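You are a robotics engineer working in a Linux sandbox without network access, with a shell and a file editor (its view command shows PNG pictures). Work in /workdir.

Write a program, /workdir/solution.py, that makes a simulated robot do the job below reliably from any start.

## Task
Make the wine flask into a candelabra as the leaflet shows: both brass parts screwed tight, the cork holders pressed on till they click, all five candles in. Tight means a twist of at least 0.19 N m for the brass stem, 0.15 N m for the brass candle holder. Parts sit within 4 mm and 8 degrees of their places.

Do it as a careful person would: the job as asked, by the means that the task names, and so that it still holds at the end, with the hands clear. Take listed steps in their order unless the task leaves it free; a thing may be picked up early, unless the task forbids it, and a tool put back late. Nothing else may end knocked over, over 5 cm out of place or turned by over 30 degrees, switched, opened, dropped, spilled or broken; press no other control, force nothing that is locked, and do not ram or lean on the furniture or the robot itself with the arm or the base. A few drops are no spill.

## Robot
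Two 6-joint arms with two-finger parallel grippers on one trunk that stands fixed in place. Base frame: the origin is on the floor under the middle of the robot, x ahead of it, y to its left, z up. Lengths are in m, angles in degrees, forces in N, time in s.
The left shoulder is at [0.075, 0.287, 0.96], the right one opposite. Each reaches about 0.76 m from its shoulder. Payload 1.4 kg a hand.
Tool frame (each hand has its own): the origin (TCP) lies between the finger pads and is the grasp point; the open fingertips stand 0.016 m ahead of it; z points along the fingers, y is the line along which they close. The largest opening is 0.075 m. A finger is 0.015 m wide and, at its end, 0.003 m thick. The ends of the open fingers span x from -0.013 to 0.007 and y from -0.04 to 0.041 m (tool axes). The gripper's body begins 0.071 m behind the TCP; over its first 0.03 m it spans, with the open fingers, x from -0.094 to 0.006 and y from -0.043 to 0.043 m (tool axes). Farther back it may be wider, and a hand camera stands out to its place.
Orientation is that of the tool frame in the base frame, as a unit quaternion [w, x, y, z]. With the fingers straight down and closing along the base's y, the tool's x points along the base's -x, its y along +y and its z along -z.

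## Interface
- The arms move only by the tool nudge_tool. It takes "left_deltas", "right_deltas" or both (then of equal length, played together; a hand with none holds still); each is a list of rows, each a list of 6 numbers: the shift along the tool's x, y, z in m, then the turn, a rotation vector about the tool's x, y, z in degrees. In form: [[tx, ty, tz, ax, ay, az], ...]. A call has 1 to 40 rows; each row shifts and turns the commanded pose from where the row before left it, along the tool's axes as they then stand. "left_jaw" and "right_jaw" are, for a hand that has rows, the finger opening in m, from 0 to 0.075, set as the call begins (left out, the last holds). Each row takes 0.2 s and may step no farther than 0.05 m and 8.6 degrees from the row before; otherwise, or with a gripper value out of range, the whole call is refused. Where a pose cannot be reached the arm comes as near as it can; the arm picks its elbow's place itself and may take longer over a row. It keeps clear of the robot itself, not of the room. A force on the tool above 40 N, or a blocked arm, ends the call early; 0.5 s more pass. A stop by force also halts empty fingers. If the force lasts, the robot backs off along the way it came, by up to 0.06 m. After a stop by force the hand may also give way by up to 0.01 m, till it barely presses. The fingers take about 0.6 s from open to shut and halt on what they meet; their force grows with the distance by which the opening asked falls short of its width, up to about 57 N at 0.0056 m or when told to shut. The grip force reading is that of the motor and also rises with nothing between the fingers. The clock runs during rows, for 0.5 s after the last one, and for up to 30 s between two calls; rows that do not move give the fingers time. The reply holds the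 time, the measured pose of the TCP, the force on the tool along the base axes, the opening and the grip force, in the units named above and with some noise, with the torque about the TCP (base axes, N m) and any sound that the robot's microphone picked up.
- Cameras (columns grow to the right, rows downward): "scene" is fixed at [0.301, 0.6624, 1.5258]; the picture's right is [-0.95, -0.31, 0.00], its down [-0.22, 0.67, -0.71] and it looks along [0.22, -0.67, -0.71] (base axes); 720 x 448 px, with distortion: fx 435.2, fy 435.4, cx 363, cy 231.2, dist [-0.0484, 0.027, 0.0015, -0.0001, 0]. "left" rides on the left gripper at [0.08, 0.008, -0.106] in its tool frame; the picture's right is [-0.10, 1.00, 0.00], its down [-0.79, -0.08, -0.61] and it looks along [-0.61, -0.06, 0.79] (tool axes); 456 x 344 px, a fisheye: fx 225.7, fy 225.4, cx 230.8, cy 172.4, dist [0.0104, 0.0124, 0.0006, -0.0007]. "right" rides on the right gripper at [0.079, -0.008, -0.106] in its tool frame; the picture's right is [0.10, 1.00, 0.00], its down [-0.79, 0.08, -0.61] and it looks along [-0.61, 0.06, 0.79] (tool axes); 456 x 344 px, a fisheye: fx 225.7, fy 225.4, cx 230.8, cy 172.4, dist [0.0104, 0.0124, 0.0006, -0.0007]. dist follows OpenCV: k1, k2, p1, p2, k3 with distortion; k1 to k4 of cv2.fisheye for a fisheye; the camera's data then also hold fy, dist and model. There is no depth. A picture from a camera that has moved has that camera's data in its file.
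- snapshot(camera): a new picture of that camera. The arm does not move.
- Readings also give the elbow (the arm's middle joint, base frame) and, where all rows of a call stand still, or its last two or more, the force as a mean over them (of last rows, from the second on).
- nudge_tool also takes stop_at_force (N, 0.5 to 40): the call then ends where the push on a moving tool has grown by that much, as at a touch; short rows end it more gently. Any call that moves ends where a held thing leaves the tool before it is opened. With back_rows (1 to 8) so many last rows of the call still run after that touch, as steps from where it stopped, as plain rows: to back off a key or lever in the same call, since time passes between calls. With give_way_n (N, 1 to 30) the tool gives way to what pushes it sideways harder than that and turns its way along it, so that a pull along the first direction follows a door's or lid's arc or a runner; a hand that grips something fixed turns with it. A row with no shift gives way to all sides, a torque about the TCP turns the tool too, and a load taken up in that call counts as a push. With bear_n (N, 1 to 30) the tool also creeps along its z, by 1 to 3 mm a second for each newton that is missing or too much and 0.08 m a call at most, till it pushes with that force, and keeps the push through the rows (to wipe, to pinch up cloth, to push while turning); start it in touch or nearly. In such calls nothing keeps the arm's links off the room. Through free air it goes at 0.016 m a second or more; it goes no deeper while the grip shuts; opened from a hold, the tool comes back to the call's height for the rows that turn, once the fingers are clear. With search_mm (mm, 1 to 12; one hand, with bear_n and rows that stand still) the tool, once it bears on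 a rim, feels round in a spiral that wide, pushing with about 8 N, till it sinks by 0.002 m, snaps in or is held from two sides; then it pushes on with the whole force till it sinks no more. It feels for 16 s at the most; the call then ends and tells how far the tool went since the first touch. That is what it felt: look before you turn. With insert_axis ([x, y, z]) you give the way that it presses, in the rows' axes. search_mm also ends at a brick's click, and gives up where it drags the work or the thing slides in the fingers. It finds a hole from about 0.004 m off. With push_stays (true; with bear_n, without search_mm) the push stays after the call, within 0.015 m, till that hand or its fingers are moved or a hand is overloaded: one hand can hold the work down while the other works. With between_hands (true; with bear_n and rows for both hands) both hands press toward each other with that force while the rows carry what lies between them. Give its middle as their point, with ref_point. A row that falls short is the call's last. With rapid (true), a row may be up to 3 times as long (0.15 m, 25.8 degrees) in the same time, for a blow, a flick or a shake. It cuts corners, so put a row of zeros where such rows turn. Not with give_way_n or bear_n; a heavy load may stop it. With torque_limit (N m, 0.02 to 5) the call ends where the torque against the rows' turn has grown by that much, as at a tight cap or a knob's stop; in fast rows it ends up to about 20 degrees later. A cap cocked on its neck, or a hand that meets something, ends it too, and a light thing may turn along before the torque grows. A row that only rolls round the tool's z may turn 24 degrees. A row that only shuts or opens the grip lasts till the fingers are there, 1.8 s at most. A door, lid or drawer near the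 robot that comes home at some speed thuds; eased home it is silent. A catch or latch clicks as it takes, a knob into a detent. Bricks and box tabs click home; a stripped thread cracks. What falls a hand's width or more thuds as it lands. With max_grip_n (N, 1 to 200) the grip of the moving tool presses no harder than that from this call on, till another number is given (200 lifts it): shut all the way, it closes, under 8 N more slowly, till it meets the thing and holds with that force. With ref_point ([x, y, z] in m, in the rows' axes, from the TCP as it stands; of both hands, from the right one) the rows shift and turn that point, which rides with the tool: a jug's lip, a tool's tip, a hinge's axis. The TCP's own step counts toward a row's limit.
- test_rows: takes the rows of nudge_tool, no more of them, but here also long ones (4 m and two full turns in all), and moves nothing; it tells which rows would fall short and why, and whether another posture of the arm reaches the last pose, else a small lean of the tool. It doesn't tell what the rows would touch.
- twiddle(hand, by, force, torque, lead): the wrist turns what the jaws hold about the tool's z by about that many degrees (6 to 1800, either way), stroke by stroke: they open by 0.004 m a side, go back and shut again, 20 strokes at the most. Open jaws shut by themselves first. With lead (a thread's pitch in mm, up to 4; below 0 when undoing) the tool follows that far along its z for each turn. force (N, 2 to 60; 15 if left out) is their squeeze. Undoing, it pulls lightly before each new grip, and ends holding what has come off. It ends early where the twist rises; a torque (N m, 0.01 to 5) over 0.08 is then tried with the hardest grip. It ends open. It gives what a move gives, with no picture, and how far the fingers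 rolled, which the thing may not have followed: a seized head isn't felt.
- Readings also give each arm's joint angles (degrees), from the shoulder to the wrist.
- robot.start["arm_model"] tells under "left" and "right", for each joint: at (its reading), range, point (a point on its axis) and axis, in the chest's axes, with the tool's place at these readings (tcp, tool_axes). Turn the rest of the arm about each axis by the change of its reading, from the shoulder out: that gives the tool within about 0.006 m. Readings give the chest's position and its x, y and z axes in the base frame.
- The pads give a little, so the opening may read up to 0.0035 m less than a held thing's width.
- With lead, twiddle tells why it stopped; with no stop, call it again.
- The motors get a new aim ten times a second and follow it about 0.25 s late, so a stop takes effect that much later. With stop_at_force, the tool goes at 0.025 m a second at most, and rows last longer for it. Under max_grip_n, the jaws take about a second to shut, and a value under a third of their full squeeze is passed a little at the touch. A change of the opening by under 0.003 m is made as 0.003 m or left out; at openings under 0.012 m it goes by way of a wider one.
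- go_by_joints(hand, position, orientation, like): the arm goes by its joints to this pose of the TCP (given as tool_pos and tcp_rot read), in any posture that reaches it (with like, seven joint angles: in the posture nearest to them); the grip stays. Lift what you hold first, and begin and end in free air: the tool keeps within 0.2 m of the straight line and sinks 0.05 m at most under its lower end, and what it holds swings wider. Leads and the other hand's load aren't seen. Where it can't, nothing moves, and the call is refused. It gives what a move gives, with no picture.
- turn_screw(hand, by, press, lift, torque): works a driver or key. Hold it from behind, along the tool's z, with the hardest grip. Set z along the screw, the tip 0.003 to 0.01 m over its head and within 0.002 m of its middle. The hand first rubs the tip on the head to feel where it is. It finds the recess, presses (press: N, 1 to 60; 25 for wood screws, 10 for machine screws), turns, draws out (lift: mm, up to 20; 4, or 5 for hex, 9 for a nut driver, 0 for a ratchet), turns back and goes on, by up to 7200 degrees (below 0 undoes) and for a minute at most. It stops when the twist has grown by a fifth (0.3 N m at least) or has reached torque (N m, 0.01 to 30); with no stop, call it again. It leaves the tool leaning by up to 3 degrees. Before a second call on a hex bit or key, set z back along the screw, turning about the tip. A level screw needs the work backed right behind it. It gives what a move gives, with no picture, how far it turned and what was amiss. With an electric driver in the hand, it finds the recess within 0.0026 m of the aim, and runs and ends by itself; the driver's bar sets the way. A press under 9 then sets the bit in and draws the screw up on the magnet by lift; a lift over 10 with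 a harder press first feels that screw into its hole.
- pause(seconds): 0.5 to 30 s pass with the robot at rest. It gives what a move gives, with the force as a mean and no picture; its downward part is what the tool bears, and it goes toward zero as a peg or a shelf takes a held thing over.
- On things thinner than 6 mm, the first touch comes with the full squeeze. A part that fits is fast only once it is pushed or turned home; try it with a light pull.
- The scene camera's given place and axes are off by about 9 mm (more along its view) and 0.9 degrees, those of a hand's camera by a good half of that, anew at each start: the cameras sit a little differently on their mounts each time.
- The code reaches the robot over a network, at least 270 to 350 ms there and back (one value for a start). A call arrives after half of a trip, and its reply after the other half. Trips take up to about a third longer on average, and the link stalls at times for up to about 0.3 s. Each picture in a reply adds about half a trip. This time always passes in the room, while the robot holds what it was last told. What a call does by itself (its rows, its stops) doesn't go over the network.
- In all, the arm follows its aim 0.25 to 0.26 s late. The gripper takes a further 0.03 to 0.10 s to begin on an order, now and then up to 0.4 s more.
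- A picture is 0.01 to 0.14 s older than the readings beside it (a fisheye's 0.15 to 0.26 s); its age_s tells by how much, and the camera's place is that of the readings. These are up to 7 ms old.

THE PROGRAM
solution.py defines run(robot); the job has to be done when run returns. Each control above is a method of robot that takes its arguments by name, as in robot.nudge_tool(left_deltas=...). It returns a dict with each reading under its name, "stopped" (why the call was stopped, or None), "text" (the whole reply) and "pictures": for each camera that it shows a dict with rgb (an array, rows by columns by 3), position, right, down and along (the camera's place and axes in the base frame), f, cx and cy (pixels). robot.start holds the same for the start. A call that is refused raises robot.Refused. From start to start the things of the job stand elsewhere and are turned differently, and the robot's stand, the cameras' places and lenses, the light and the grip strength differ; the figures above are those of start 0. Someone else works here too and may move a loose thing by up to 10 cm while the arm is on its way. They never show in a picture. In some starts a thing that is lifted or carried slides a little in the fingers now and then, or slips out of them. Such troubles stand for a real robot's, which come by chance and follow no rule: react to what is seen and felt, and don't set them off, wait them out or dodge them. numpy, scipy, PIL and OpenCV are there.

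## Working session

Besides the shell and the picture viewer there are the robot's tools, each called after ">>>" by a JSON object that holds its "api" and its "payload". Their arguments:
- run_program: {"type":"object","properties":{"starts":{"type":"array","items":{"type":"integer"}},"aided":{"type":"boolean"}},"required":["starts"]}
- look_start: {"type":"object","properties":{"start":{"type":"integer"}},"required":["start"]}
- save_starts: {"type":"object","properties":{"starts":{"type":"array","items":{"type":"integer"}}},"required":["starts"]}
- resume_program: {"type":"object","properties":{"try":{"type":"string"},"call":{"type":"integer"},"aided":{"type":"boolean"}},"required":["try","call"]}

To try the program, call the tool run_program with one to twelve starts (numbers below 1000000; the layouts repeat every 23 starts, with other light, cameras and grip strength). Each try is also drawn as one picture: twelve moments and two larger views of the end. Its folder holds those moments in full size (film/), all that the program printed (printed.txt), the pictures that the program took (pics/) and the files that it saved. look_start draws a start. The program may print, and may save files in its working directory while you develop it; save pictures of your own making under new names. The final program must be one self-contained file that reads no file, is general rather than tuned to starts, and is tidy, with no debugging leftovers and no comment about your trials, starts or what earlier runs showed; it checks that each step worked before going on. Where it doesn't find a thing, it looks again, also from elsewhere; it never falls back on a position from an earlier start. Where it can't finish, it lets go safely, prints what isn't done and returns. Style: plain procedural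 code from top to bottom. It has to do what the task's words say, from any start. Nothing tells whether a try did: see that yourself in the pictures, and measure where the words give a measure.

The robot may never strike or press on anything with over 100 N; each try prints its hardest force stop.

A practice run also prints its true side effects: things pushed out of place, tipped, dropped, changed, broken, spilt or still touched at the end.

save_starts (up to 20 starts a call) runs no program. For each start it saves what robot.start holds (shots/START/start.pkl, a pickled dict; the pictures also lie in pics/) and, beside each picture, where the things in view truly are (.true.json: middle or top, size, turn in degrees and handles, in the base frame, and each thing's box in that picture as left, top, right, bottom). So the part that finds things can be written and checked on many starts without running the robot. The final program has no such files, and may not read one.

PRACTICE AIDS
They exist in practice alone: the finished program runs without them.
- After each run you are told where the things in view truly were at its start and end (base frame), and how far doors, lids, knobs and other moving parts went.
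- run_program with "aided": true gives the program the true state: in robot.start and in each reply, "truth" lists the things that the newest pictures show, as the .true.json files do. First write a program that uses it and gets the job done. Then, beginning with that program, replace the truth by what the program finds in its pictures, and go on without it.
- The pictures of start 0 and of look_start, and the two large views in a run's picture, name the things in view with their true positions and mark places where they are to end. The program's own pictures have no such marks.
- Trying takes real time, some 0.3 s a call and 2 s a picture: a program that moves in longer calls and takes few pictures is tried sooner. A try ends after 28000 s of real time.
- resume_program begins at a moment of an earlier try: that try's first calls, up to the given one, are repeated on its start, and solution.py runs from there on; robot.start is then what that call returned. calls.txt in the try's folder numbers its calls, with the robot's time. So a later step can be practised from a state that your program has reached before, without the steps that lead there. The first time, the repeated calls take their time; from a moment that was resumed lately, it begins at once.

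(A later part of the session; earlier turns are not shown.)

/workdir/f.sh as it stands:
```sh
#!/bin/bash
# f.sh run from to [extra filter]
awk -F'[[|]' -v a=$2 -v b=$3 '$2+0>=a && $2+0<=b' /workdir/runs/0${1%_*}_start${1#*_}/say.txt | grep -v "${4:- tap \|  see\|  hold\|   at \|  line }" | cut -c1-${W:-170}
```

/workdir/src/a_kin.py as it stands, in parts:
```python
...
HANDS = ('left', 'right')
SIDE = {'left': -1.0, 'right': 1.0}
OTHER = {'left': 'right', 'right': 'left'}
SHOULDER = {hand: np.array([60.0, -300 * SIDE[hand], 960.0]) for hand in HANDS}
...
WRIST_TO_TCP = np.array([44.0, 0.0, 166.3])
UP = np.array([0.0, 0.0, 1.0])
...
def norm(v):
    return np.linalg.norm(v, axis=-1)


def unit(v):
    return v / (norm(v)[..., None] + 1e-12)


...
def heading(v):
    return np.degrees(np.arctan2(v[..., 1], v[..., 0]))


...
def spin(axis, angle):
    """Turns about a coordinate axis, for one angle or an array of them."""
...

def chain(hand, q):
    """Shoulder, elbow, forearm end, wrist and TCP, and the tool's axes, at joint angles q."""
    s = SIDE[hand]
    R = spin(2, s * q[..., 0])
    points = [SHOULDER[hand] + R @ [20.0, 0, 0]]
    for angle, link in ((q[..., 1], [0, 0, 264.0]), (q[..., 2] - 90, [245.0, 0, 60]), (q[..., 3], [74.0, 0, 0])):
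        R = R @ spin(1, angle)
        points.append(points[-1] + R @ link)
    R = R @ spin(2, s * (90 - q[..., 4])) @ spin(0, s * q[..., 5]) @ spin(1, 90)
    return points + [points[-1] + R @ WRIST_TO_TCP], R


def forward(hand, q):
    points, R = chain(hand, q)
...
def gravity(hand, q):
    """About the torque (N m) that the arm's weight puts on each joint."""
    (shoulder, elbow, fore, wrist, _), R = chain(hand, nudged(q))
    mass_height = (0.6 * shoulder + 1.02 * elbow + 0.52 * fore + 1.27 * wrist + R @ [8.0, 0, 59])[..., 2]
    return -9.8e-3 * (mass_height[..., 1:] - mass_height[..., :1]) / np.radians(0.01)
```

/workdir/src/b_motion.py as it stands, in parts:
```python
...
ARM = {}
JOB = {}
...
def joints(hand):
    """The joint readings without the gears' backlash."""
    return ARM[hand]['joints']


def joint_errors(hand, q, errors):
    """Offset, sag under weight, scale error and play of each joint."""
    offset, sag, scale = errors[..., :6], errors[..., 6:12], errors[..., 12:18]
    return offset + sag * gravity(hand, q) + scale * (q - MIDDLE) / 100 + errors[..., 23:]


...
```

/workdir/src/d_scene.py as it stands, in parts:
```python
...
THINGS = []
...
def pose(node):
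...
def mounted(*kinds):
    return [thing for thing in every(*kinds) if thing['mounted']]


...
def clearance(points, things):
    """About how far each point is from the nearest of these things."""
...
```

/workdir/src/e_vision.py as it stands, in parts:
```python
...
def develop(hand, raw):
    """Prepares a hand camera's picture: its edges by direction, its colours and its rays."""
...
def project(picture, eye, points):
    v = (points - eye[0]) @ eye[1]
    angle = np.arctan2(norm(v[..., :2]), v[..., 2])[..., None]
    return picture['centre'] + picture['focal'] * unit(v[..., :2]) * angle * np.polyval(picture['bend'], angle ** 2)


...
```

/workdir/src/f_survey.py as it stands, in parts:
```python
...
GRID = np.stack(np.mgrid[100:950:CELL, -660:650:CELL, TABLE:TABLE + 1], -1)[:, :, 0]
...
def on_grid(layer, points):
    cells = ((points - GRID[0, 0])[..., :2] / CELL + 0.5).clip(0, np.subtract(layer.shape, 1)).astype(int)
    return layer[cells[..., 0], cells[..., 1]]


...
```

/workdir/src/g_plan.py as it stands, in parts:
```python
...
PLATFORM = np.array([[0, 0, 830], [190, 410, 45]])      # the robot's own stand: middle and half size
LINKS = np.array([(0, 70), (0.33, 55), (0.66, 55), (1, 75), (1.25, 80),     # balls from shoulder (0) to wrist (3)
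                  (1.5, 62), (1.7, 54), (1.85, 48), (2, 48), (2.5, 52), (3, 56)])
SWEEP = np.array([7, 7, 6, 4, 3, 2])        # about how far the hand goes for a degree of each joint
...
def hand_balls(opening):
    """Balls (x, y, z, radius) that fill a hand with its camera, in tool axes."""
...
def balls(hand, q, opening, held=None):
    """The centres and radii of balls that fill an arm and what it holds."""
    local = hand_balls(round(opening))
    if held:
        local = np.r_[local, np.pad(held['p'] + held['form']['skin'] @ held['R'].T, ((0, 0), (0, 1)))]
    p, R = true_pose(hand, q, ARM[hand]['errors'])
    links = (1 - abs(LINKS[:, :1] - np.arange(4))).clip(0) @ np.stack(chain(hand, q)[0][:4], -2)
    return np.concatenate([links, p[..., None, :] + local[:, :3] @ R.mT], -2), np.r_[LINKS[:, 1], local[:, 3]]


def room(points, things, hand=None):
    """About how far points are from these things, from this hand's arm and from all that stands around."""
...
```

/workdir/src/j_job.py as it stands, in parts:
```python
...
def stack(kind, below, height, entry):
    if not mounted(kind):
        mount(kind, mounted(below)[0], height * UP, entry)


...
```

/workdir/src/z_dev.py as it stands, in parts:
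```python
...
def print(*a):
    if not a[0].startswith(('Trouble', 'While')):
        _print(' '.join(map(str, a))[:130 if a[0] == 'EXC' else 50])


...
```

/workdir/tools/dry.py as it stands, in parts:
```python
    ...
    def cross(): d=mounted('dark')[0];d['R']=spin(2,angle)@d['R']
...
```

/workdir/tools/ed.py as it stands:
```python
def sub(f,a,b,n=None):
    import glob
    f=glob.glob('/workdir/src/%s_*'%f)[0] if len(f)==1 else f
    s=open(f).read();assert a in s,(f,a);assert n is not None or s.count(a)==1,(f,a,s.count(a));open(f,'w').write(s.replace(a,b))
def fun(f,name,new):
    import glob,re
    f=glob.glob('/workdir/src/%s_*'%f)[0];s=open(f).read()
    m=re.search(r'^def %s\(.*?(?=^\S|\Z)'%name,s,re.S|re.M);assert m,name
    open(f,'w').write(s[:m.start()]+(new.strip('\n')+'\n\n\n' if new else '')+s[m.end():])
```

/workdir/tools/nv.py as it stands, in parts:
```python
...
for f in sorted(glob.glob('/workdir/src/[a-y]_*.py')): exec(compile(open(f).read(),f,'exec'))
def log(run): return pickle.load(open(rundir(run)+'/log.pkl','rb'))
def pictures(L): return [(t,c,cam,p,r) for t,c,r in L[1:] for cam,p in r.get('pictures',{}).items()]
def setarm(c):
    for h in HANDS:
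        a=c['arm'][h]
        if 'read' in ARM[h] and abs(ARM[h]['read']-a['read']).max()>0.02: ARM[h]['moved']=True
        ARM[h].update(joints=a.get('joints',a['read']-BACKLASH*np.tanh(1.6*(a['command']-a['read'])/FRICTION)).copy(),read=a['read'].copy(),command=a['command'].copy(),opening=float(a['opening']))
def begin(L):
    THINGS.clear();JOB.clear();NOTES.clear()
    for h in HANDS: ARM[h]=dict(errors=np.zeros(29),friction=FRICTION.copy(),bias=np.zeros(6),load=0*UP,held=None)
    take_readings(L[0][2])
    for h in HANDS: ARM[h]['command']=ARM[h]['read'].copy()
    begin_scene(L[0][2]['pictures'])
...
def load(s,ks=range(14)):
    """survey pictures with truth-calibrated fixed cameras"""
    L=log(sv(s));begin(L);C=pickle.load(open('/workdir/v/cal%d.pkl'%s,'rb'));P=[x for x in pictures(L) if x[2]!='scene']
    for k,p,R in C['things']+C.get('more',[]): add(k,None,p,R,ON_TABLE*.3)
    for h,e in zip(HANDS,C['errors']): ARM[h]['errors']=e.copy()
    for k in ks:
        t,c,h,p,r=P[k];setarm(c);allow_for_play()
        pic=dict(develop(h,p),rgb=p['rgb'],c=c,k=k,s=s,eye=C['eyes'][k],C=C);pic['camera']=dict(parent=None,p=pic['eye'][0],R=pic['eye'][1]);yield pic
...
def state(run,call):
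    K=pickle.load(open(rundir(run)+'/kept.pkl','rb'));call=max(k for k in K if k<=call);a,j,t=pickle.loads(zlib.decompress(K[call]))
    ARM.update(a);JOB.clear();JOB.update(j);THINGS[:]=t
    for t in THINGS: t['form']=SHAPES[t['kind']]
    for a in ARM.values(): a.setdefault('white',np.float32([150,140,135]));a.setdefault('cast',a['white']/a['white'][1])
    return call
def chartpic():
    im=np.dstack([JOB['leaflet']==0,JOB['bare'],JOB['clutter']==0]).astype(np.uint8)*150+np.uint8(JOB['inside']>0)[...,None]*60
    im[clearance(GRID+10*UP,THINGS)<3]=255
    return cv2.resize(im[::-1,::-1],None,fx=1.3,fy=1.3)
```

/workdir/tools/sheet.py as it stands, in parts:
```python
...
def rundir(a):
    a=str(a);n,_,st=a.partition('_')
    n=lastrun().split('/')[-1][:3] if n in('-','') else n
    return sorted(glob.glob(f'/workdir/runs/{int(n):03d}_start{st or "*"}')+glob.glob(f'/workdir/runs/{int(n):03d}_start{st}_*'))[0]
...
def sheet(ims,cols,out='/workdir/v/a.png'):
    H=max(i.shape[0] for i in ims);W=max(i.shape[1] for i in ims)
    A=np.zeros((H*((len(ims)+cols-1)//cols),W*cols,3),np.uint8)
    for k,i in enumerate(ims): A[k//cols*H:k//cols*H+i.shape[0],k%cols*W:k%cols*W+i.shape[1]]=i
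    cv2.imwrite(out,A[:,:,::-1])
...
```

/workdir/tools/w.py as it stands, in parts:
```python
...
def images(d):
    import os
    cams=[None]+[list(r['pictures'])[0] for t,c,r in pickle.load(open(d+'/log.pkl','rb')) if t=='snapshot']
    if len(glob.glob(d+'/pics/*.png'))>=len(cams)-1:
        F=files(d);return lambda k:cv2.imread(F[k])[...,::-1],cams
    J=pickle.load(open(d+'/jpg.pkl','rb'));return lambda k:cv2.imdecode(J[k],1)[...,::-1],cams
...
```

```bash
cd /workdir && W=140 ./f.sh 41_31 1305 1323 "  see\|  hold\| tap"|tail -5; W=140 ./f.sh 41_40 1045 1060 "  see\|  hold\| tap" | tail -5;  W=140 ./f.sh 41_40 1525 1540 "  see\|  hold" | tail -5; ./py - <<'P'
from nv import *
for run,calls,h in ('41_5',(196,198,200,216),'left'),('41_27',(999,1002),'right'),('41_31',(1314,1316,1318,1320,1322,1324,1325,1326),'right'),('41_40',(1054,1056,1058,1060,1536,1538,1540,1542,1546,1554),'right'):
    L=log(run);state(run,calls[0])
    for t,c,r in L[1:]:
        if c['call'] in calls:
            a=c['arm'][h];pts,R=chain(h,a['read']);print(run,c['call'],'q',a['read'].round(1),'lag',(a['command']-a['read']).round(1),'elb,fore,wr,tcp',*[p.round().astype(int) for p in pts[1:]])
P
```

```text
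[1307|433] shift cork 38.88 40
[1307|433] fetch cork right [ 772. -183.  754.] pitch 58.00
[1311|434]   at 50 [ 1.   8.2 56.1] moved [ 0.2 -0.1  0. ]
[1313|435]   at 20 [ 6.6  1.5 39.1] moved [ 0.2  0.  -0. ]
[1315|436]   at 0.30 [3.7 1.8 6.4] moved [ 0. -0.  0.]
[1045|333]   at 50 [-8.4 -5.6 52.7] moved [ 0. -0. -0.]
[1047|334]   at 20 [-2.5  0.7 25.3] moved [ 0. -0. -0.]
[1049|335]   at 0.30 [-2.7  1.1  2.9] moved [ 0. -0. -0.]
[1532|459] bring red 3.25
[1532|459] fetch red right [ 422. -463.  787.] pitch 40.00
[1536|460]   at 50 [-9.1  5.  47.2] moved [ 0.7 -0.4  0.2]
[1538|461]   at 20 [-1.1 -0.4 23.6] moved [ 0.1 -0.1  0.2]
[1540|462]   at 0.30 [-8.3  3.8 -4.8] moved [-0.2  0.3  0.3]
41_5 196 q [ -4.6  43.  104.4  65.4 114.  -39.4] lag [-0.6  0.8  0.3 -0.4  0.9 -0.9] elb,fore,wr,tcp [ 259  316 1153] [441 330 979] [401 327 917] [290 412 817]
41_5 198 q [ -3.4  45.7 104.4  65.3 116.5 -39.5] lag [-0.5  2.5  0.5 -4.8 -1.7 -0.8] elb,fore,wr,tcp [ 269  312 1144] [442 323 962] [400 320 902] [287 413 810]
41_5 200 q [ -3.8  48.9 103.   67.1 118.6 -37.3] lag [ -1.3   3.1  -0.4 -10.1  -5.4  -1.4] elb,fore,wr,tcp [ 278  315 1134] [446 326 946] [400 323 888] [282 418 807]
41_5 216 q [ -2.9  58.2  95.8  79.2 124.9 -32.3] lag [-0.3  0.8 -0.4 -0.4 -0.5 -0.2] elb,fore,wr,tcp [ 304  312 1099] [465 321 905] [406 318 861] [280 426 817]
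41_27 999 q [ 21.2 -18.5 133.1   4.7  72.8  -5.4] lag [ 1.2 -0.5  0.9 -1.2 -0.2  0.8] elb,fore,wr,tcp [   0 -323 1210] [ 231 -233 1163] [ 291 -210 1127] [ 385 -125 1010]
41_27 1002 q [ 36.5  19.4 120.9  43.6  87.1  81.4] lag [ 0.5  0.5 -0.  -0.1  0.3  0.3] elb,fore,wr,tcp [ 147 -236 1209] [ 310 -115 1059] [ 306 -118  985] [261 -87 822]
41_31 1314 q [ 9.7 82.4 26.5  8.7 91.1  0.1] lag [-0.5 -0.4  4.9 -3.   0.7 -0.7] elb,fore,wr,tcp [ 338 -253  995] [ 585 -210  972] [ 650 -199  938] [ 776 -181  822]
41_31 1316 q [ 9.7 85.6 26.7  6.1 90.8  0.7] lag [-0.5 -0.8  4.  -2.4 -0.6  0.7] elb,fore,wr,tcp [ 339 -252  980] [ 585 -210  943] [ 649 -199  908] [ 773 -180  790]
41_31 1318 q [ 9.9 86.3 19.7 10.5 91.2  0.6] lag [-0.1 -1.7  3.3 -2.4  0.1  0.1] elb,fore,wr,tcp [ 339 -251  977] [ 588 -208  967] [ 653 -197  934] [ 781 -178  820]
41_31 1320 q [ 9.9 86.2 19.2 11.7 91.2  0.6] lag [-0.  -1.5  0.1 -0.7  0.2  0.1] elb,fore,wr,tcp [ 339 -251  978] [ 588 -208  971] [ 653 -197  937] [ 779 -178  822]
41_31 1322 q [ 9.9 86.4 18.4 13.5 91.2  0.6] lag [-0.  -1.5  0.8 -0.5  0.2  0.2] elb,fore,wr,tcp [ 339 -251  977] [ 588 -208  972] [ 652 -197  937] [ 776 -178  820]
41_31 1324 q [10.  87.4 17.3 13.2 91.2  0.6] lag [-0.1 -0.4  2.8 -0.8  0.1  0.1] elb,fore,wr,tcp [ 339 -251  972] [ 588 -207  968] [ 652 -196  933] [ 777 -177  817]
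41_31 1325 q [10.  87.3 18.1 13.8 91.2  0.6] lag [-0.1 -1.5  0.8 -1.2  0.2  0.2] elb,fore,wr,tcp [ 339 -251  972] [ 588 -207  965] [ 651 -196  929] [ 774 -177  810]
41_31 1326 q [10.2 89.5 14.6 17.5 91.3  0.7] lag [-0.2 -3.7  5.2 -4.1  0.   0.1] elb,fore,wr,tcp [ 340 -250  962] [ 588 -205  961] [ 650 -194  922] [ 767 -177  798]
41_40 1054 q [-10.9  58.8  75.3   4.4  87.8  -1. ] lag [-0.7  0.5 -0.6  0.3 -0.8 -0.6] elb,fore,wr,tcp [ 301 -347 1097] [ 515 -388  969] [ 563 -397  914] [ 640 -406  760]
41_40 1056 q [-10.9  58.6  76.    3.5  87.8  -1. ] lag [-0.7  0.5 -0.7  0.1 -0.8 -0.6] elb,fore,wr,tcp [ 301 -346 1097] [ 514 -387  968] [ 562 -397  913] [ 640 -406  760]
41_40 1058 q [-10.8  57.6  76.6   3.   87.8  -1. ] lag [-0.7 -1.5 -0.9  1.  -0.8 -0.6] elb,fore,wr,tcp [ 299 -346 1102] [ 512 -387  974] [ 561 -396  919] [ 642 -406  768]
41_40 1060 q [-10.8  57.6  77.8   1.5  87.8  -1. ] lag [-0.6  0.4 -0.7  0.6 -0.8 -0.6] elb,fore,wr,tcp [ 299 -346 1102] [ 509 -386  969] [ 559 -395  915] [ 640 -405  764]
41_40 1536 q [-21.8  10.1 132.7  -3.1  95.7   7.6] lag [-1.5  2.2 -0.5 -1.4 -0.3 -0.2] elb,fore,wr,tcp [ 121 -325 1220] [ 303 -397 1061] [ 348 -415 1005] [ 413 -453  850]
41_40 1538 q [-22.1  15.7 132.7  -9.   95.4   7.6] lag [-1.4  2.3 -1.4 -1.1 -1.4 -0.1] elb,fore,wr,tcp [ 145 -334 1214] [ 311 -402 1037] [ 355 -420  981] [ 421 -458  826]
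41_40 1540 q [-21.8  20.  134.8 -13.9  95.2   7.7] lag [-0.7  2.1 -0.9 -0.6 -1.1 -0.1] elb,fore,wr,tcp [ 163 -341 1208] [ 310 -400 1012] [ 353 -417  954] [ 415 -452  798]
41_40 1542 q [-22.   20.  135.8 -15.   95.2   7.7] lag [-0.9  0.4 -1.1  0.6 -0.8 -0.8] elb,fore,wr,tcp [ 162 -341 1208] [ 306 -399 1009] [ 350 -417  952] [ 412 -452  796]
41_40 1546 q [-22.1  19.9 138.5 -18.1  95.2   7.6] lag [-1.1  0.4 -0.9  0.  -0.8 -0.8] elb,fore,wr,tcp [ 162 -341 1208] [ 297 -396 1002] [ 341 -414  945] [ 404 -450  789]
41_40 1554 q [-22.   16.1 142.3 -22.5  95.2   7.6] lag [-1.1  0.4 -0.8 -0.1 -0.8 -0.9] elb,fore,wr,tcp [ 147 -335 1214] [ 282 -390 1008] [ 329 -409  955] [ 404 -449  805]
```

```bash
cd /workdir && grep "TEXT\|REFUSED" runs/041_start40/say.txt | cut -c1-200 | head; ./py - <<'P'
from nv import *
for run in '41_40','41_5','41_55':
    L=log(run)
    for t,c,r in L[100::220]:
        print(run,c['call'],*[c['arm'][h]['bias'].round(1) for h in HANDS], c['arm']['right']['friction'].round(1))
    print([c['call'] for t,c,r in L if t=='go_by_joints'])
P
ls runs/041_start5/film | head -20; ./py tools/w.py "41_5:63,64,65 41_27:296,297,298" 0.95 3
```

```text
[946|306] TEXT ['heard: snap']
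[1035|330] TEXT ['heard: snap']
[1146|347] TEXT ['heard: snap']
[1246|367] TEXT ['heard: snap']
41_40 100 [-0.2  0.2 -0.1 -0.4 -0.1 -0.4] [-0.  -0.   0.  -0.  -0.  -0.1] [0.4 1.2 0.8 0.9 0.7 0.8]
41_40 320 [-0.3 -0.4  0.5 -0.4 -0.1 -0.2] [-0.3 -0.8  0.6 -0.3 -0.5 -0.5] [0.3 1.3 1.1 1.  0.7 0.7]
41_40 540 [-0.8 -0.   0.3 -0.3 -0.5 -0.6] [-0.3 -0.8  1.  -0.4 -0.2 -0.5] [0.4 1.4 1.  1.1 0.7 0.8]
41_40 760 [-0.5  0.1  0.3 -0.5 -0.8 -0.7] [-1.5  0.1  0.4 -0.9 -0.7 -1.2] [0.4 1.  1.1 1.  0.5 1. ]
41_40 980 [-1.   0.2  0.2 -0.2 -0.8 -0.5] [-1.  -0.6  0.5 -0.5 -0.9 -0.8] [0.3 1.5 1.1 1.2 0.6 0.7]
41_40 1200 [-0.6 -0.2  0.4 -0.2 -0.3 -0.5] [-1.1 -0.4  0.2 -0.4 -0.9 -1. ] [0.4 1.8 0.9 1.2 0.7 0.7]
41_40 1420 [-1.  -0.1  0.3 -0.5 -0.8 -0.6] [-0.9 -0.3 -0.4 -0.2 -0.5 -0.7] [0.3 1.5 0.8 1.1 0.9 0.7]
41_40 1640 [-0.6 -0.5  0.4 -0.3 -0.4 -0.5] [-1.3  0.1  0.1  2.  -0.1 -1. ] [0.5 1.4 1.1 1.4 1.  0.6]
[1, 2]
41_5 100 [-0.3  0.  -0.5  0.3 -0.2 -0.2] [-0.1  0.4 -0.5  0.1 -0.1 -0.1] [0.5 1.2 0.8 0.7 0.8 0.9]
41_5 320 [-0.1 -0.1 -0.1 -0.2 -0.3 -0.2] [ 0.   0.4 -0.3 -0.1 -0.1 -0.1] [0.3 1.  1.1 0.9 0.8 0.8]
41_5 540 [ 0.  -0.9  0.2 -0.1 -0.1 -0.4] [ 0.3  0.5 -0.1 -0.2  0.4  0.1] [0.3 1.1 0.9 0.8 0.9 0.6]
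41_5 760 [-0.2 -0.6  0.2 -0.2 -0.2 -0.3] [ 0.1  0.3 -1.   0.   0.4  0. ] [0.4 1.5 1.1 1.  1.  0.7]
41_5 980 [ 0.3 -0.9  0.7 -0.4 -0.   0.1] [ 0.1  0.3 -0.6 -0.2  0.   0.2] [0.3 1.  1.1 0.8 0.6 0.6]
41_5 1200 [ 0.3 -1.1  0.3 -0.   0.1  0.3] [ 0.2 -0.1 -0.6 -0.   0.4  0.1] [0.3 1.1 1.1 0.9 0.9 0.8]
41_5 1420 [ 0.1 -1.4  0.5  0.  -0.3 -0.2] [ 0.1  0.2 -1.   0.2  0.2 -0.2] [0.4 1.3 1.1 0.9 0.8 0.9]
[1, 2]
41_55 100 [ 1.1 -0.4  0.8 -0.2 -0.5  0.9] [ 0.1  0.3  0.  -0.2  0.   0.1] [0.4 1.1 1.  1.  0.7 0.6]
41_55 320 [ 0.9 -0.6  0.4  0.2 -0.8  0.4] [ 0.2  0.4 -0.1 -0.2  0.3  0.2] [0.5 1.1 1.1 1.1 0.8 0.7]
41_55 540 [ 1.2 -0.6  1.4  1.  -0.2  0.9] [-0.1  0.1 -0.  -0.1  0.   0. ] [0.5 1.  1.1 1.2 0.9 0.6]
41_55 760 [ 0.6 -0.5  1.5 -1.  -1.   0.5] [ 0.   0.3 -0.  -0.4 -0.   0.3] [0.4 1.  0.8 1.  0.9 0.7]
41_55 980 [ 0.9 -0.9  2.  -1.5 -1.   0.5] [ 0.7  0.1  0.3 -1.   0.6  0.8] [0.3 1.6 1.1 0.9 0.6 0.6]
41_55 1200 [ 1.  -0.2  1.9 -1.6 -0.7  1.1] [ 0.8  0.4 -0.3 -1.1  0.3  0.9] [0.3 1.8 1.1 1.3 0.7 0.6]
41_55 1420 [ 0.6 -1.3  1.9 -1.2 -0.7  1.1] [ 0.5  0.7 -0.6 -0.6  0.4  0.4] [0.4 1.5 1.1 1.3 0.8 0.6]
41_55 1640 [-0.1 -0.1  0.4 -0.3 -0.2 -0. ] [ 0.1  1.  -0.5 -0.6  0.1  0.1] [0.4 1.6 1.1 1.3 0.8 0.6]
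41_55 1860 [-0.2 -0.1 -0.1 -0.3 -0.4 -0.1] [ 0.   1.3 -1.  -0.4  0.  -0. ] [0.5 1.3 1.1 1.4 0.8 0.7]
[1, 2, 66, 1449]
00_0s.png
01_50s.png
02_146s.png
03_236s.png
04_492s.png
05_762s.png
06_1057s.png
07_1309s.png
08_1788s.png
09_2201s.png
10_2857s.png
11_3124s.png
```

View /workdir/v/a.png

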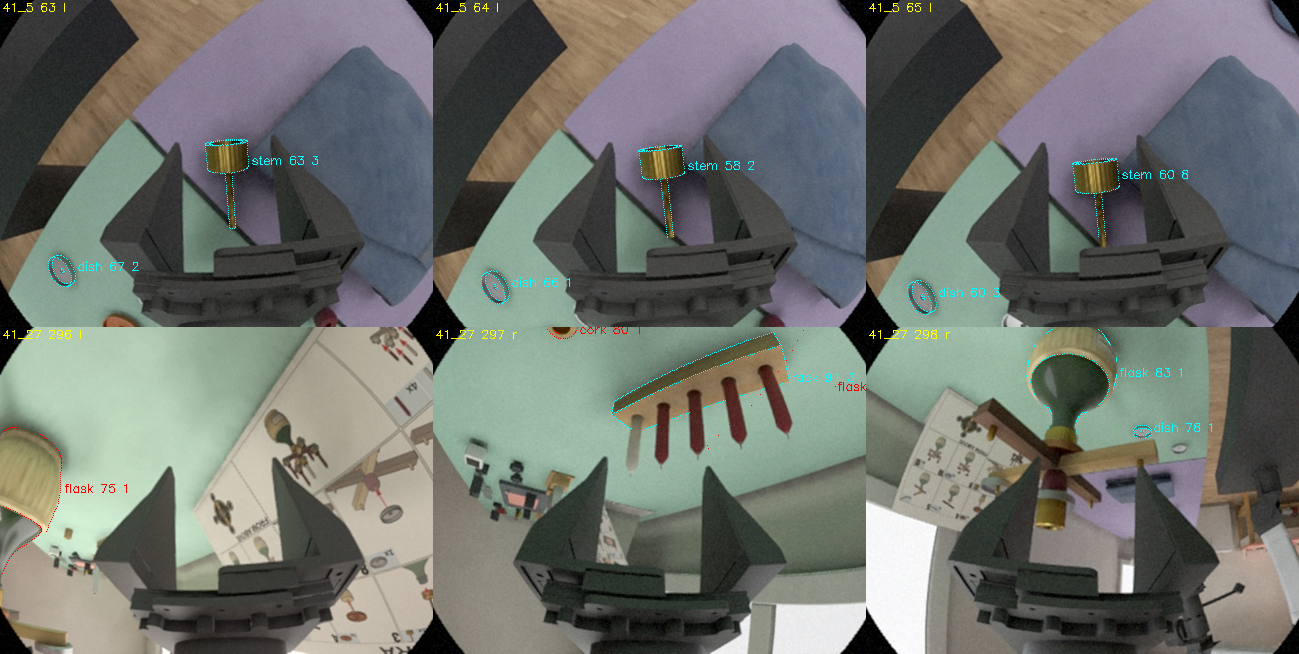

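```bash
cd /workdir && ./py - <<'P'
from nv import *
ims=[]
for run,call,h,film in ('41_5',200,'left','04_492s'),('41_27',1002,'right',None):
    L=log(run);state(run,call);c=next(c for t,c,r in L[1:] if c['call']==call);setarm(c)
    print([r['t'] for t,cc,r in L[1:] if cc['call']==call])
    cen,rad=balls(h,joints(h),ARM[h]['opening']);free=room(cen,THINGS)-rad
    for i in range(5,11): print(cen[i].round(),rad[i],free[i].round(),on_grid(JOB['leaflet'],cen[i]).round(),clearance(cen[i:i+1],THINGS).round())
    print(free.min(),cen[free.argmin()],[ (t['kind'],pose(t)[0].round(),heading(pose(t)[1][:,0]).round()) for t in mounted('dark')])
    P=GRID[JOB['leaflet']==0];print('leaflet',P.min(0),P.max(0),P[P[:,0].argmin()])
    ims.append(cv2.resize(chartpic(),None,fx=1.7,fy=1.7))
    fs=sorted(glob.glob(rundir(run)+'/film/*'));ims.append(cv2.resize(cv2.imread(fs[4 if film else 9])[...,::-1],(600,373),interpolation=cv2.INTER_AREA));print(fs[9])
sheet(ims,2)
P
```

```text
Traceback (most recent call last):
  File "<stdin>", line 5, in <module>
KeyError: 't'
```

View /workdir/v/a.png

```text
The path /workdir/v/a.png does not exist. Please provide a valid path.
```

```bash
cd /workdir && ./py - <<'P'
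from nv import *
ims=[]
for run,call,h,film in ('41_5',200,'left',4),('41_27',1002,'right',9):
    L=log(run);state(run,call);c=next(c for t,c,r in L[1:] if c['call']==call);setarm(c)
    print([r.get('t') for t,cc,r in L[1:] if cc['call'] in (call-1,call)])
    cen,rad=balls(h,joints(h),ARM[h]['opening']);free=room(cen,THINGS)-rad
    for i in range(5,11): print(cen[i].round(),rad[i],free[i].round(),on_grid(JOB['leaflet'],cen[i]).round(),clearance(cen[i:i+1],THINGS).round())
    print(free[5:].min(),cen[5+free[5:].argmin()],[ (t['kind'],pose(t)[0].round(),heading(pose(t)[1][:,0]).round()) for t in mounted('dark')])
    P=GRID[JOB['leaflet']==0];print('leaflet',P.min(0),P.max(0),P[P[:,0].argmin()])
    ims.append(cv2.resize(chartpic(),None,fx=1.7,fy=1.7))
    fs=sorted(glob.glob(rundir(run)+'/film/*'));ims.append(cv2.resize(cv2.imread(fs[film])[...,::-1],(600,373),interpolation=cv2.INTER_AREA));print(fs[film])
sheet(ims,2)
P
```

```text
[519.4, None]
[ 362.  319. 1040.] 62.0 28.0 214.0 [90.]
[ 396.  322. 1002.] 54.0 36.0 179.0 [90.]
[421. 323. 974.] 48.0 42.0 157.0 [90.]
[446. 325. 946.] 48.0 42.0 137.0 [90.]
[423. 323. 917.] 52.0 38.0 153.0 [90.]
[400. 322. 888.] 56.0 34.0 174.0 [90.]
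14.572990093642858 [318.28 436.36 818.93] []
leaflet [ 560. -170.  740.] [895. 270. 740.] [560. 220. 740.]
/workdir/runs/041_start5/film/04_492s.png
[2392.6, 2400.8]
[ 229. -176. 1134.] 62.0 28.0 480.0 [90.]
[ 261. -152. 1104.] 54.0 36.0 445.0 [90.]
[ 286. -134. 1081.] 48.0 42.0 417.0 [90.]
[ 310. -116. 1059.] 48.0 42.0 388.0 [90.]
[ 308. -118. 1022.] 52.0 38.0 389.0 [90.]
[ 306. -119.  985.] 56.0 22.0 394.0 [78.]
22.173573942187616 [ 306.16 -119.14  984.97] [('dark', array([392., -12., 957.]), np.float64(-90.0))]
leaflet [ 625. -445.  740.] [945. 380. 740.] [625. 300. 740.]
/workdir/runs/041_start27/film/09_3192s.png
```

View /workdir/v/a.png

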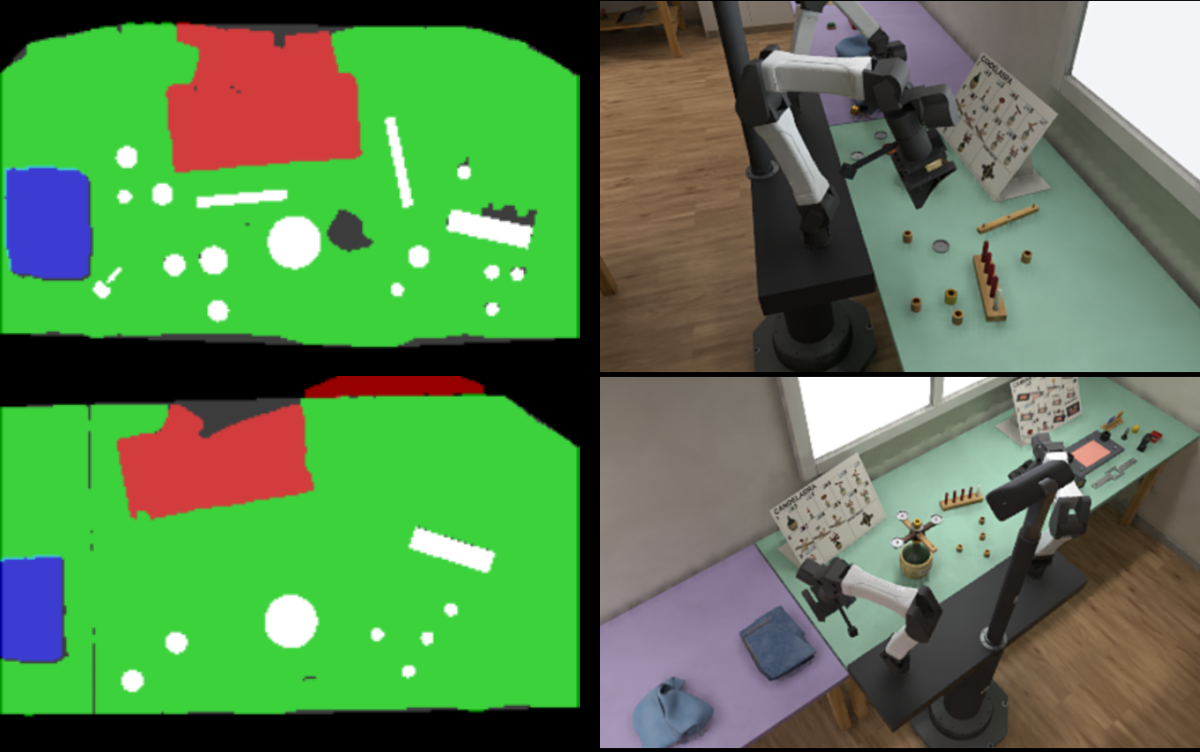

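```bash
cd /workdir && cat > tools/ov.py <<'P'
from nv import *
ims=[]
for s in 100,103,108,113:
    S=pickle.load(open('shots/%d/start.pkl'%s,'rb'));begin([(0,0,S)]);P=S['pictures']['scene'];sc=2.4
    im=cv2.resize((255*(P['rgb']/255)**.5).astype(np.uint8),None,fx=sc,fy=sc,interpolation=cv2.INTER_CUBIC)
    h='right';cen,rad=balls(h,joints(h),75);pts,R=chain(h,joints(h));ax=unit(np.cross(pts[3]-pts[2],np.cross(UP,pts[2]-pts[0])))
    extra=np.array([pts[3]+d*ax for d in (0,20,40,60,80)]);cen=np.r_[cen[:11],cen[31:37],extra];rad=np.r_[rad[:11],rad[31:37],[2]*5]
    v=(cen-np.array(P['position'])*1e3)@np.c_[P['right'],P['down'],P['along']];u=(v[:,:2]/v[:,2:]*P['f']+[P['cx'],P['cy']])*sc
    for (x,y),r in zip(u,rad/v[:,2]*P['f']*sc): cv2.circle(im,(int(x),int(y)),int(r),(255,255,0) if r>5 else (255,0,0),1)
    x,y=u[10].astype(int).clip(160);ims.append(im[y-160:y+200,x-160:x+160])
sheet(ims,4)
P
./py tools/ov.py
```

```text
(no output)
```

View /workdir/v/a.png

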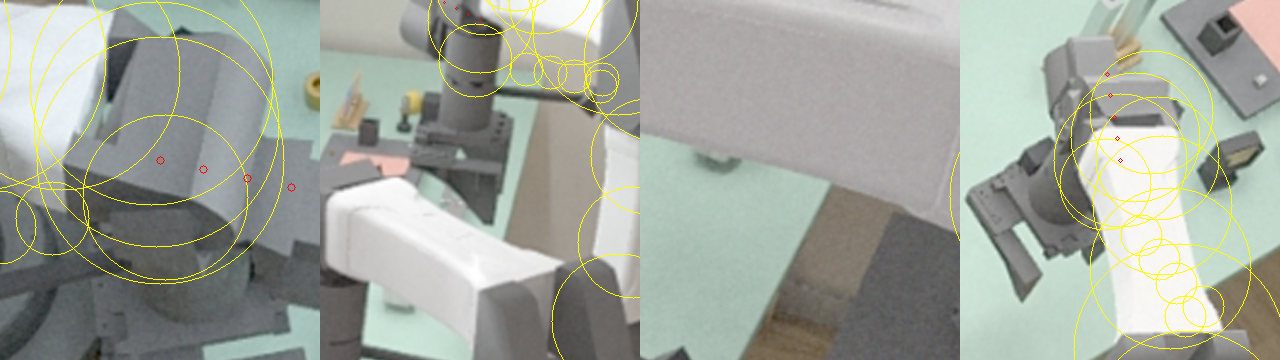

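```bash
cd /workdir && cat > tools/ov.py <<'P'
from nv import *
from w import images
ims=[]
for run in '41_30','41_44','41_52':
    L=log(run);begin(L);get,cams=images(rundir(run));best=[]
    def setup(c):
        setarm(c)
        for h in HANDS: ARM[h]['errors']=c['arm'][h]['errors']
        cam=cams[c['pic']];h=OTHER[cam];q=joints(h);q=q+joint_errors(h,q,ARM[h]['errors']);pts,R=chain(h,q);pts=[p+ARM[h]['errors'][18:21] for p in pts];side=unit(np.cross(UP,pts[2]-pts[0]))
        return cam,h,pts,side,pose(ARM[cam]['camera'])
    for t,c,r in L:
        if t=='snapshot':
            cam,h,pts,side,eye=setup(c);d=pts[3]-eye[0];v=d@eye[1]
            if abs(np.arctan2(v[1],v[2]))<.5 and abs(np.arctan2(v[0],v[2]))<.85 and (abs(v[0]/v[2])>.6 or v[1]<0): best.append((abs(unit(d)@side),c['pic'],c,r))
    if not best: continue
    _,k,c,r=max(best);cam,h,pts,side,eye=setup(c);pic=develop(cam,dict(r['pictures'][cam],rgb=get(k)));sc=2.2
    im=cv2.resize((255*(get(k)/255)**.5).astype(np.uint8),None,fx=sc,fy=sc,interpolation=cv2.INTER_CUBIC)
    cen,rad=balls(h,joints(h),75);n=len(cen)-len(hand_balls(75));ax=unit(np.cross(pts[3]-pts[2],side));sel=np.r_[4:n,n+20]
    cen=np.r_[cen[sel],[pts[3]+d*ax for d in (0,20,40,60,80)]];rad=np.r_[rad[sel],[2]*5]
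    u=project(pic,eye,cen)*sc
    for (x,y),r_ in zip(u,rad/norm(cen-eye[0])*225*sc): cv2.circle(im,(int(x),int(y)),int(r_),(255,255,0) if r_>5 else (255,0,0),1)
    x,y=u[-5].astype(int).clip(190,[456*sc-190,344*sc-190]).astype(int);ims.append(im[y-190:y+190,x-190:x+190][::-1,::-1]);print(run,k,_)
sheet(ims,3)
P
./py tools/ov.py
```

```text
Traceback (most recent call last):
  File "/workdir/tools/ov.py", line 5, in <module>
    L=log(run);begin(L);get,cams=images(rundir(run));best=[]
               ~~~~~^^^
  File "/workdir/tools/nv.py", line 24, in begin
    begin_scene(L[0][2]['pictures'])
    ~~~~~~~~~~~^^^^^^^^^^^^^^^^^^^^^
  File "/workdir/src/d_scene.py", line 19, in begin_scene
    balance(arm, np.float32(picture['rgb']), (55, 0.08, 60), (200, 0.45, 300))
                            ~~~~~~~^^^^^^^
KeyError: 'rgb'
```

View /workdir/v/a.png

```text
The path /workdir/v/a.png does not exist. Please provide a valid path.
```

```bash
cd /workdir && ls runs/041_start30/pics | head -8; ./py - <<'P'
from ed import *
sub('tools/nv.py',"def log(run): return pickle.load(open(rundir(run)+'/log.pkl','rb'))","""def log(run):
    L=pickle.load(open(rundir(run)+'/log.pkl','rb'))
    for h in HANDS:
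        f=glob.glob(rundir(run)+'/pics/000_%s.png'%h);L[0][2]['pictures'][h].setdefault('rgb',cv2.imread(f[0])[...,::-1] if f else np.zeros((9,9,3)))
    return L""")
P
./py tools/ov.py
```

```text
000_left.json
000_left.png
000_right.json
000_right.png
000_scene.json
000_scene.png
008_left.json
008_left.png
41_30 490 0.9615534580719712
41_44 431 0.9713198101329852
41_52 92 0.9226541323344025
```

View /workdir/v/a.png

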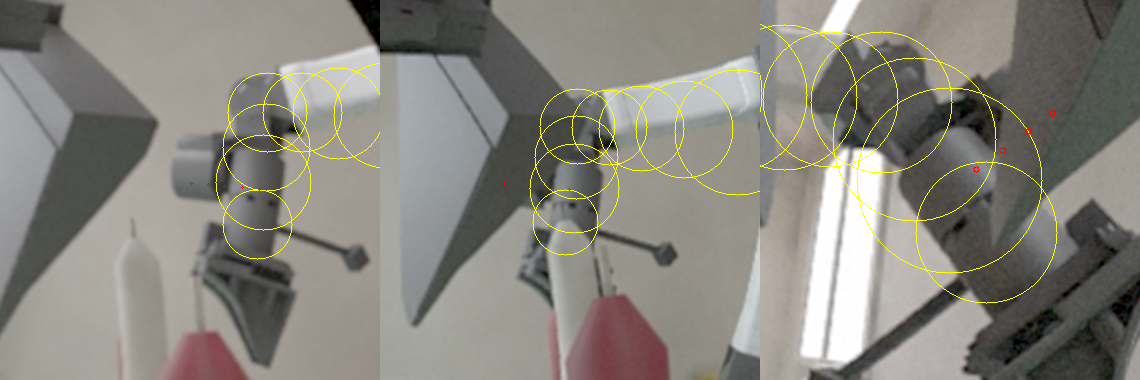

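```bash
cd /workdir && ./py - <<'P'
from ed import *
fun('a','chain','''
def chain(hand, q):
    """Shoulder, elbow, forearm end, wrist, wrist motor and TCP, and the tool's axes, at joint angles q."""
    s = SIDE[hand]
    R = spin(2, s * q[..., 0])
    points = [SHOULDER[hand] + R @ [20.0, 0, 0]]
    for angle, link in ((q[..., 1], [0, 0, 264.0]), (q[..., 2] - 90, [245.0, 0, 60]), (q[..., 3], [74.0, 0, 0])):
        R = R @ spin(1, angle)
        points.append(points[-1] + R @ link)
    motor = points[-1] + 64 * R[..., 2]
    R = R @ spin(2, s * (90 - q[..., 4])) @ spin(0, s * q[..., 5]) @ spin(1, 90)
    return points + [motor, points[-1] + R @ WRIST_TO_TCP], R
''')
sub('a',"(shoulder, elbow, fore, wrist, _), R","(shoulder, elbow, fore, wrist, _, _), R")
sub('g',"# balls from shoulder (0) to wrist (3)","# balls along the chain's points")
sub('g',"(3, 56)])","(3, 56), (4, 42)])")
sub('g',"np.arange(4))).clip(0) @ np.stack(chain(hand, q)[0][:4], -2)","np.arange(6))).clip(0) @ np.stack(chain(hand, q)[0], -2)")
P
grep -n "anchor\|leant" src/*.py; W=250 ./f.sh 41_31 1031 1060 " tap \|  see\|  hold"; grep -h "TEXT" runs/041*/say.txt runs/039*/say.txt| grep -v "snap" | sed 's/^\[[0-9|]*\] TEXT //; s/[0-9.]\+/N/g' | cut -c1-200 | sort | uniq -c | sort -rn | head -20
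```

```text
src/b_motion.py:19:        anchor(hand)
src/b_motion.py:22:def anchor(hand):
src/b_motion.py:110:            anchor(hand)
src/b_motion.py:111:        if reply['stopped'] or short > 0.012 or 'leant' in reply['text']:
[1031|341] TEXT ['right hand out of reach, approached as far as the arm can: row 29 (row 29: the arm would meet the other arm; short by 0.007 m and 1.0 degrees)']
[1033|341] TEXT ['right hand out of reach, approached as far as the arm can: row 1 (row 1: the arm would meet the other arm; short by 0.022 m and 2.0 degrees)']
[1033|341] REFUSED it found no way there; nothing moved
[1033|341] TROUBLE the right arm was stopped: something is in its way 
[1036|341] TEXT ['left hand out of reach, approached as far as the arm can: row 1 (row 1: the arm would meet the other arm; short by 0.009 m and 2.0 degrees)']
[1040|341] TEXT ['right hand out of reach, approached as far as the arm can: row 1 (row 1: the arm would meet the other arm; short by 0.008 m and 1.0 degrees)']
[1049|343] bring dish 5.19
[1049|343] fetch dish left [394.  84. 744.] pitch 45.00
[1052|344]   at 50 [ 3.9 -2.6 47.4] moved [-0.4  4.1 -0. ]
[1054|345]   at 20 [-0.4  2.1 18.9] moved [ 0.1 -0.8  0. ]
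[1056|346]   at 0.30 [-0.8  0.5 -0.1] moved [-0.4 -0.4  0. ]
[1057|346]   got 42.90 [-0.6  0.4 -0.7]
[1060|347]   watch 5.60 218.00 17.00
      7 ['the right forearm leant on something, up to N N']
      4 ['the left forearm leant on something, up to N N']
      3 ['stopped in row N (right hand): the held thing left the tool; the commanded pose is now the measured one']
      3 ['right hand out of reach, approached as far as the arm can: row N (row N: the arm would meet the other arm; short by N m and N degrees)']
      3 ["left hand out of reach, approached as far as the arm can: row N (row N: the arm can't take that pose from this posture; short by N m and N degrees)"]
      2 ['stopped in row N (left hand): the held thing left the tool; the commanded pose is now the measured one']
      2 ['heard: thud']
      2 ["right hand out of reach, approached as far as the arm can: row N (row N: the arm can't take that pose from this posture; short by N m and N degrees)"]
      1 ['right hand out of reach, approached as far as the arm can: row N (row N: the arm is stretched; short by N m and N degrees)']
      1 ['left hand out of reach, approached as far as the arm can: row N (row N: the arm would meet the other arm; short by N m and N degrees)']
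      1 ['left hand out of reach, approached as far as the arm can: row N (row N: joint N at its end (N is at the shoulder); short by N m and N degrees)']
      1 ['heard: thud, thud']
      1 ['heard: thud', 'stopped in row N (right hand): the held thing left the tool; the commanded pose is now the measured one']
      1 ['heard: thud', 'stopped in row N (left hand): the held thing left the tool; the commanded pose is now the measured one']
      1 ["right hand out of reach, approached as far as the arm can: row N (row N: the arm would meet the robot's body; short by N m and N degrees)"]
```

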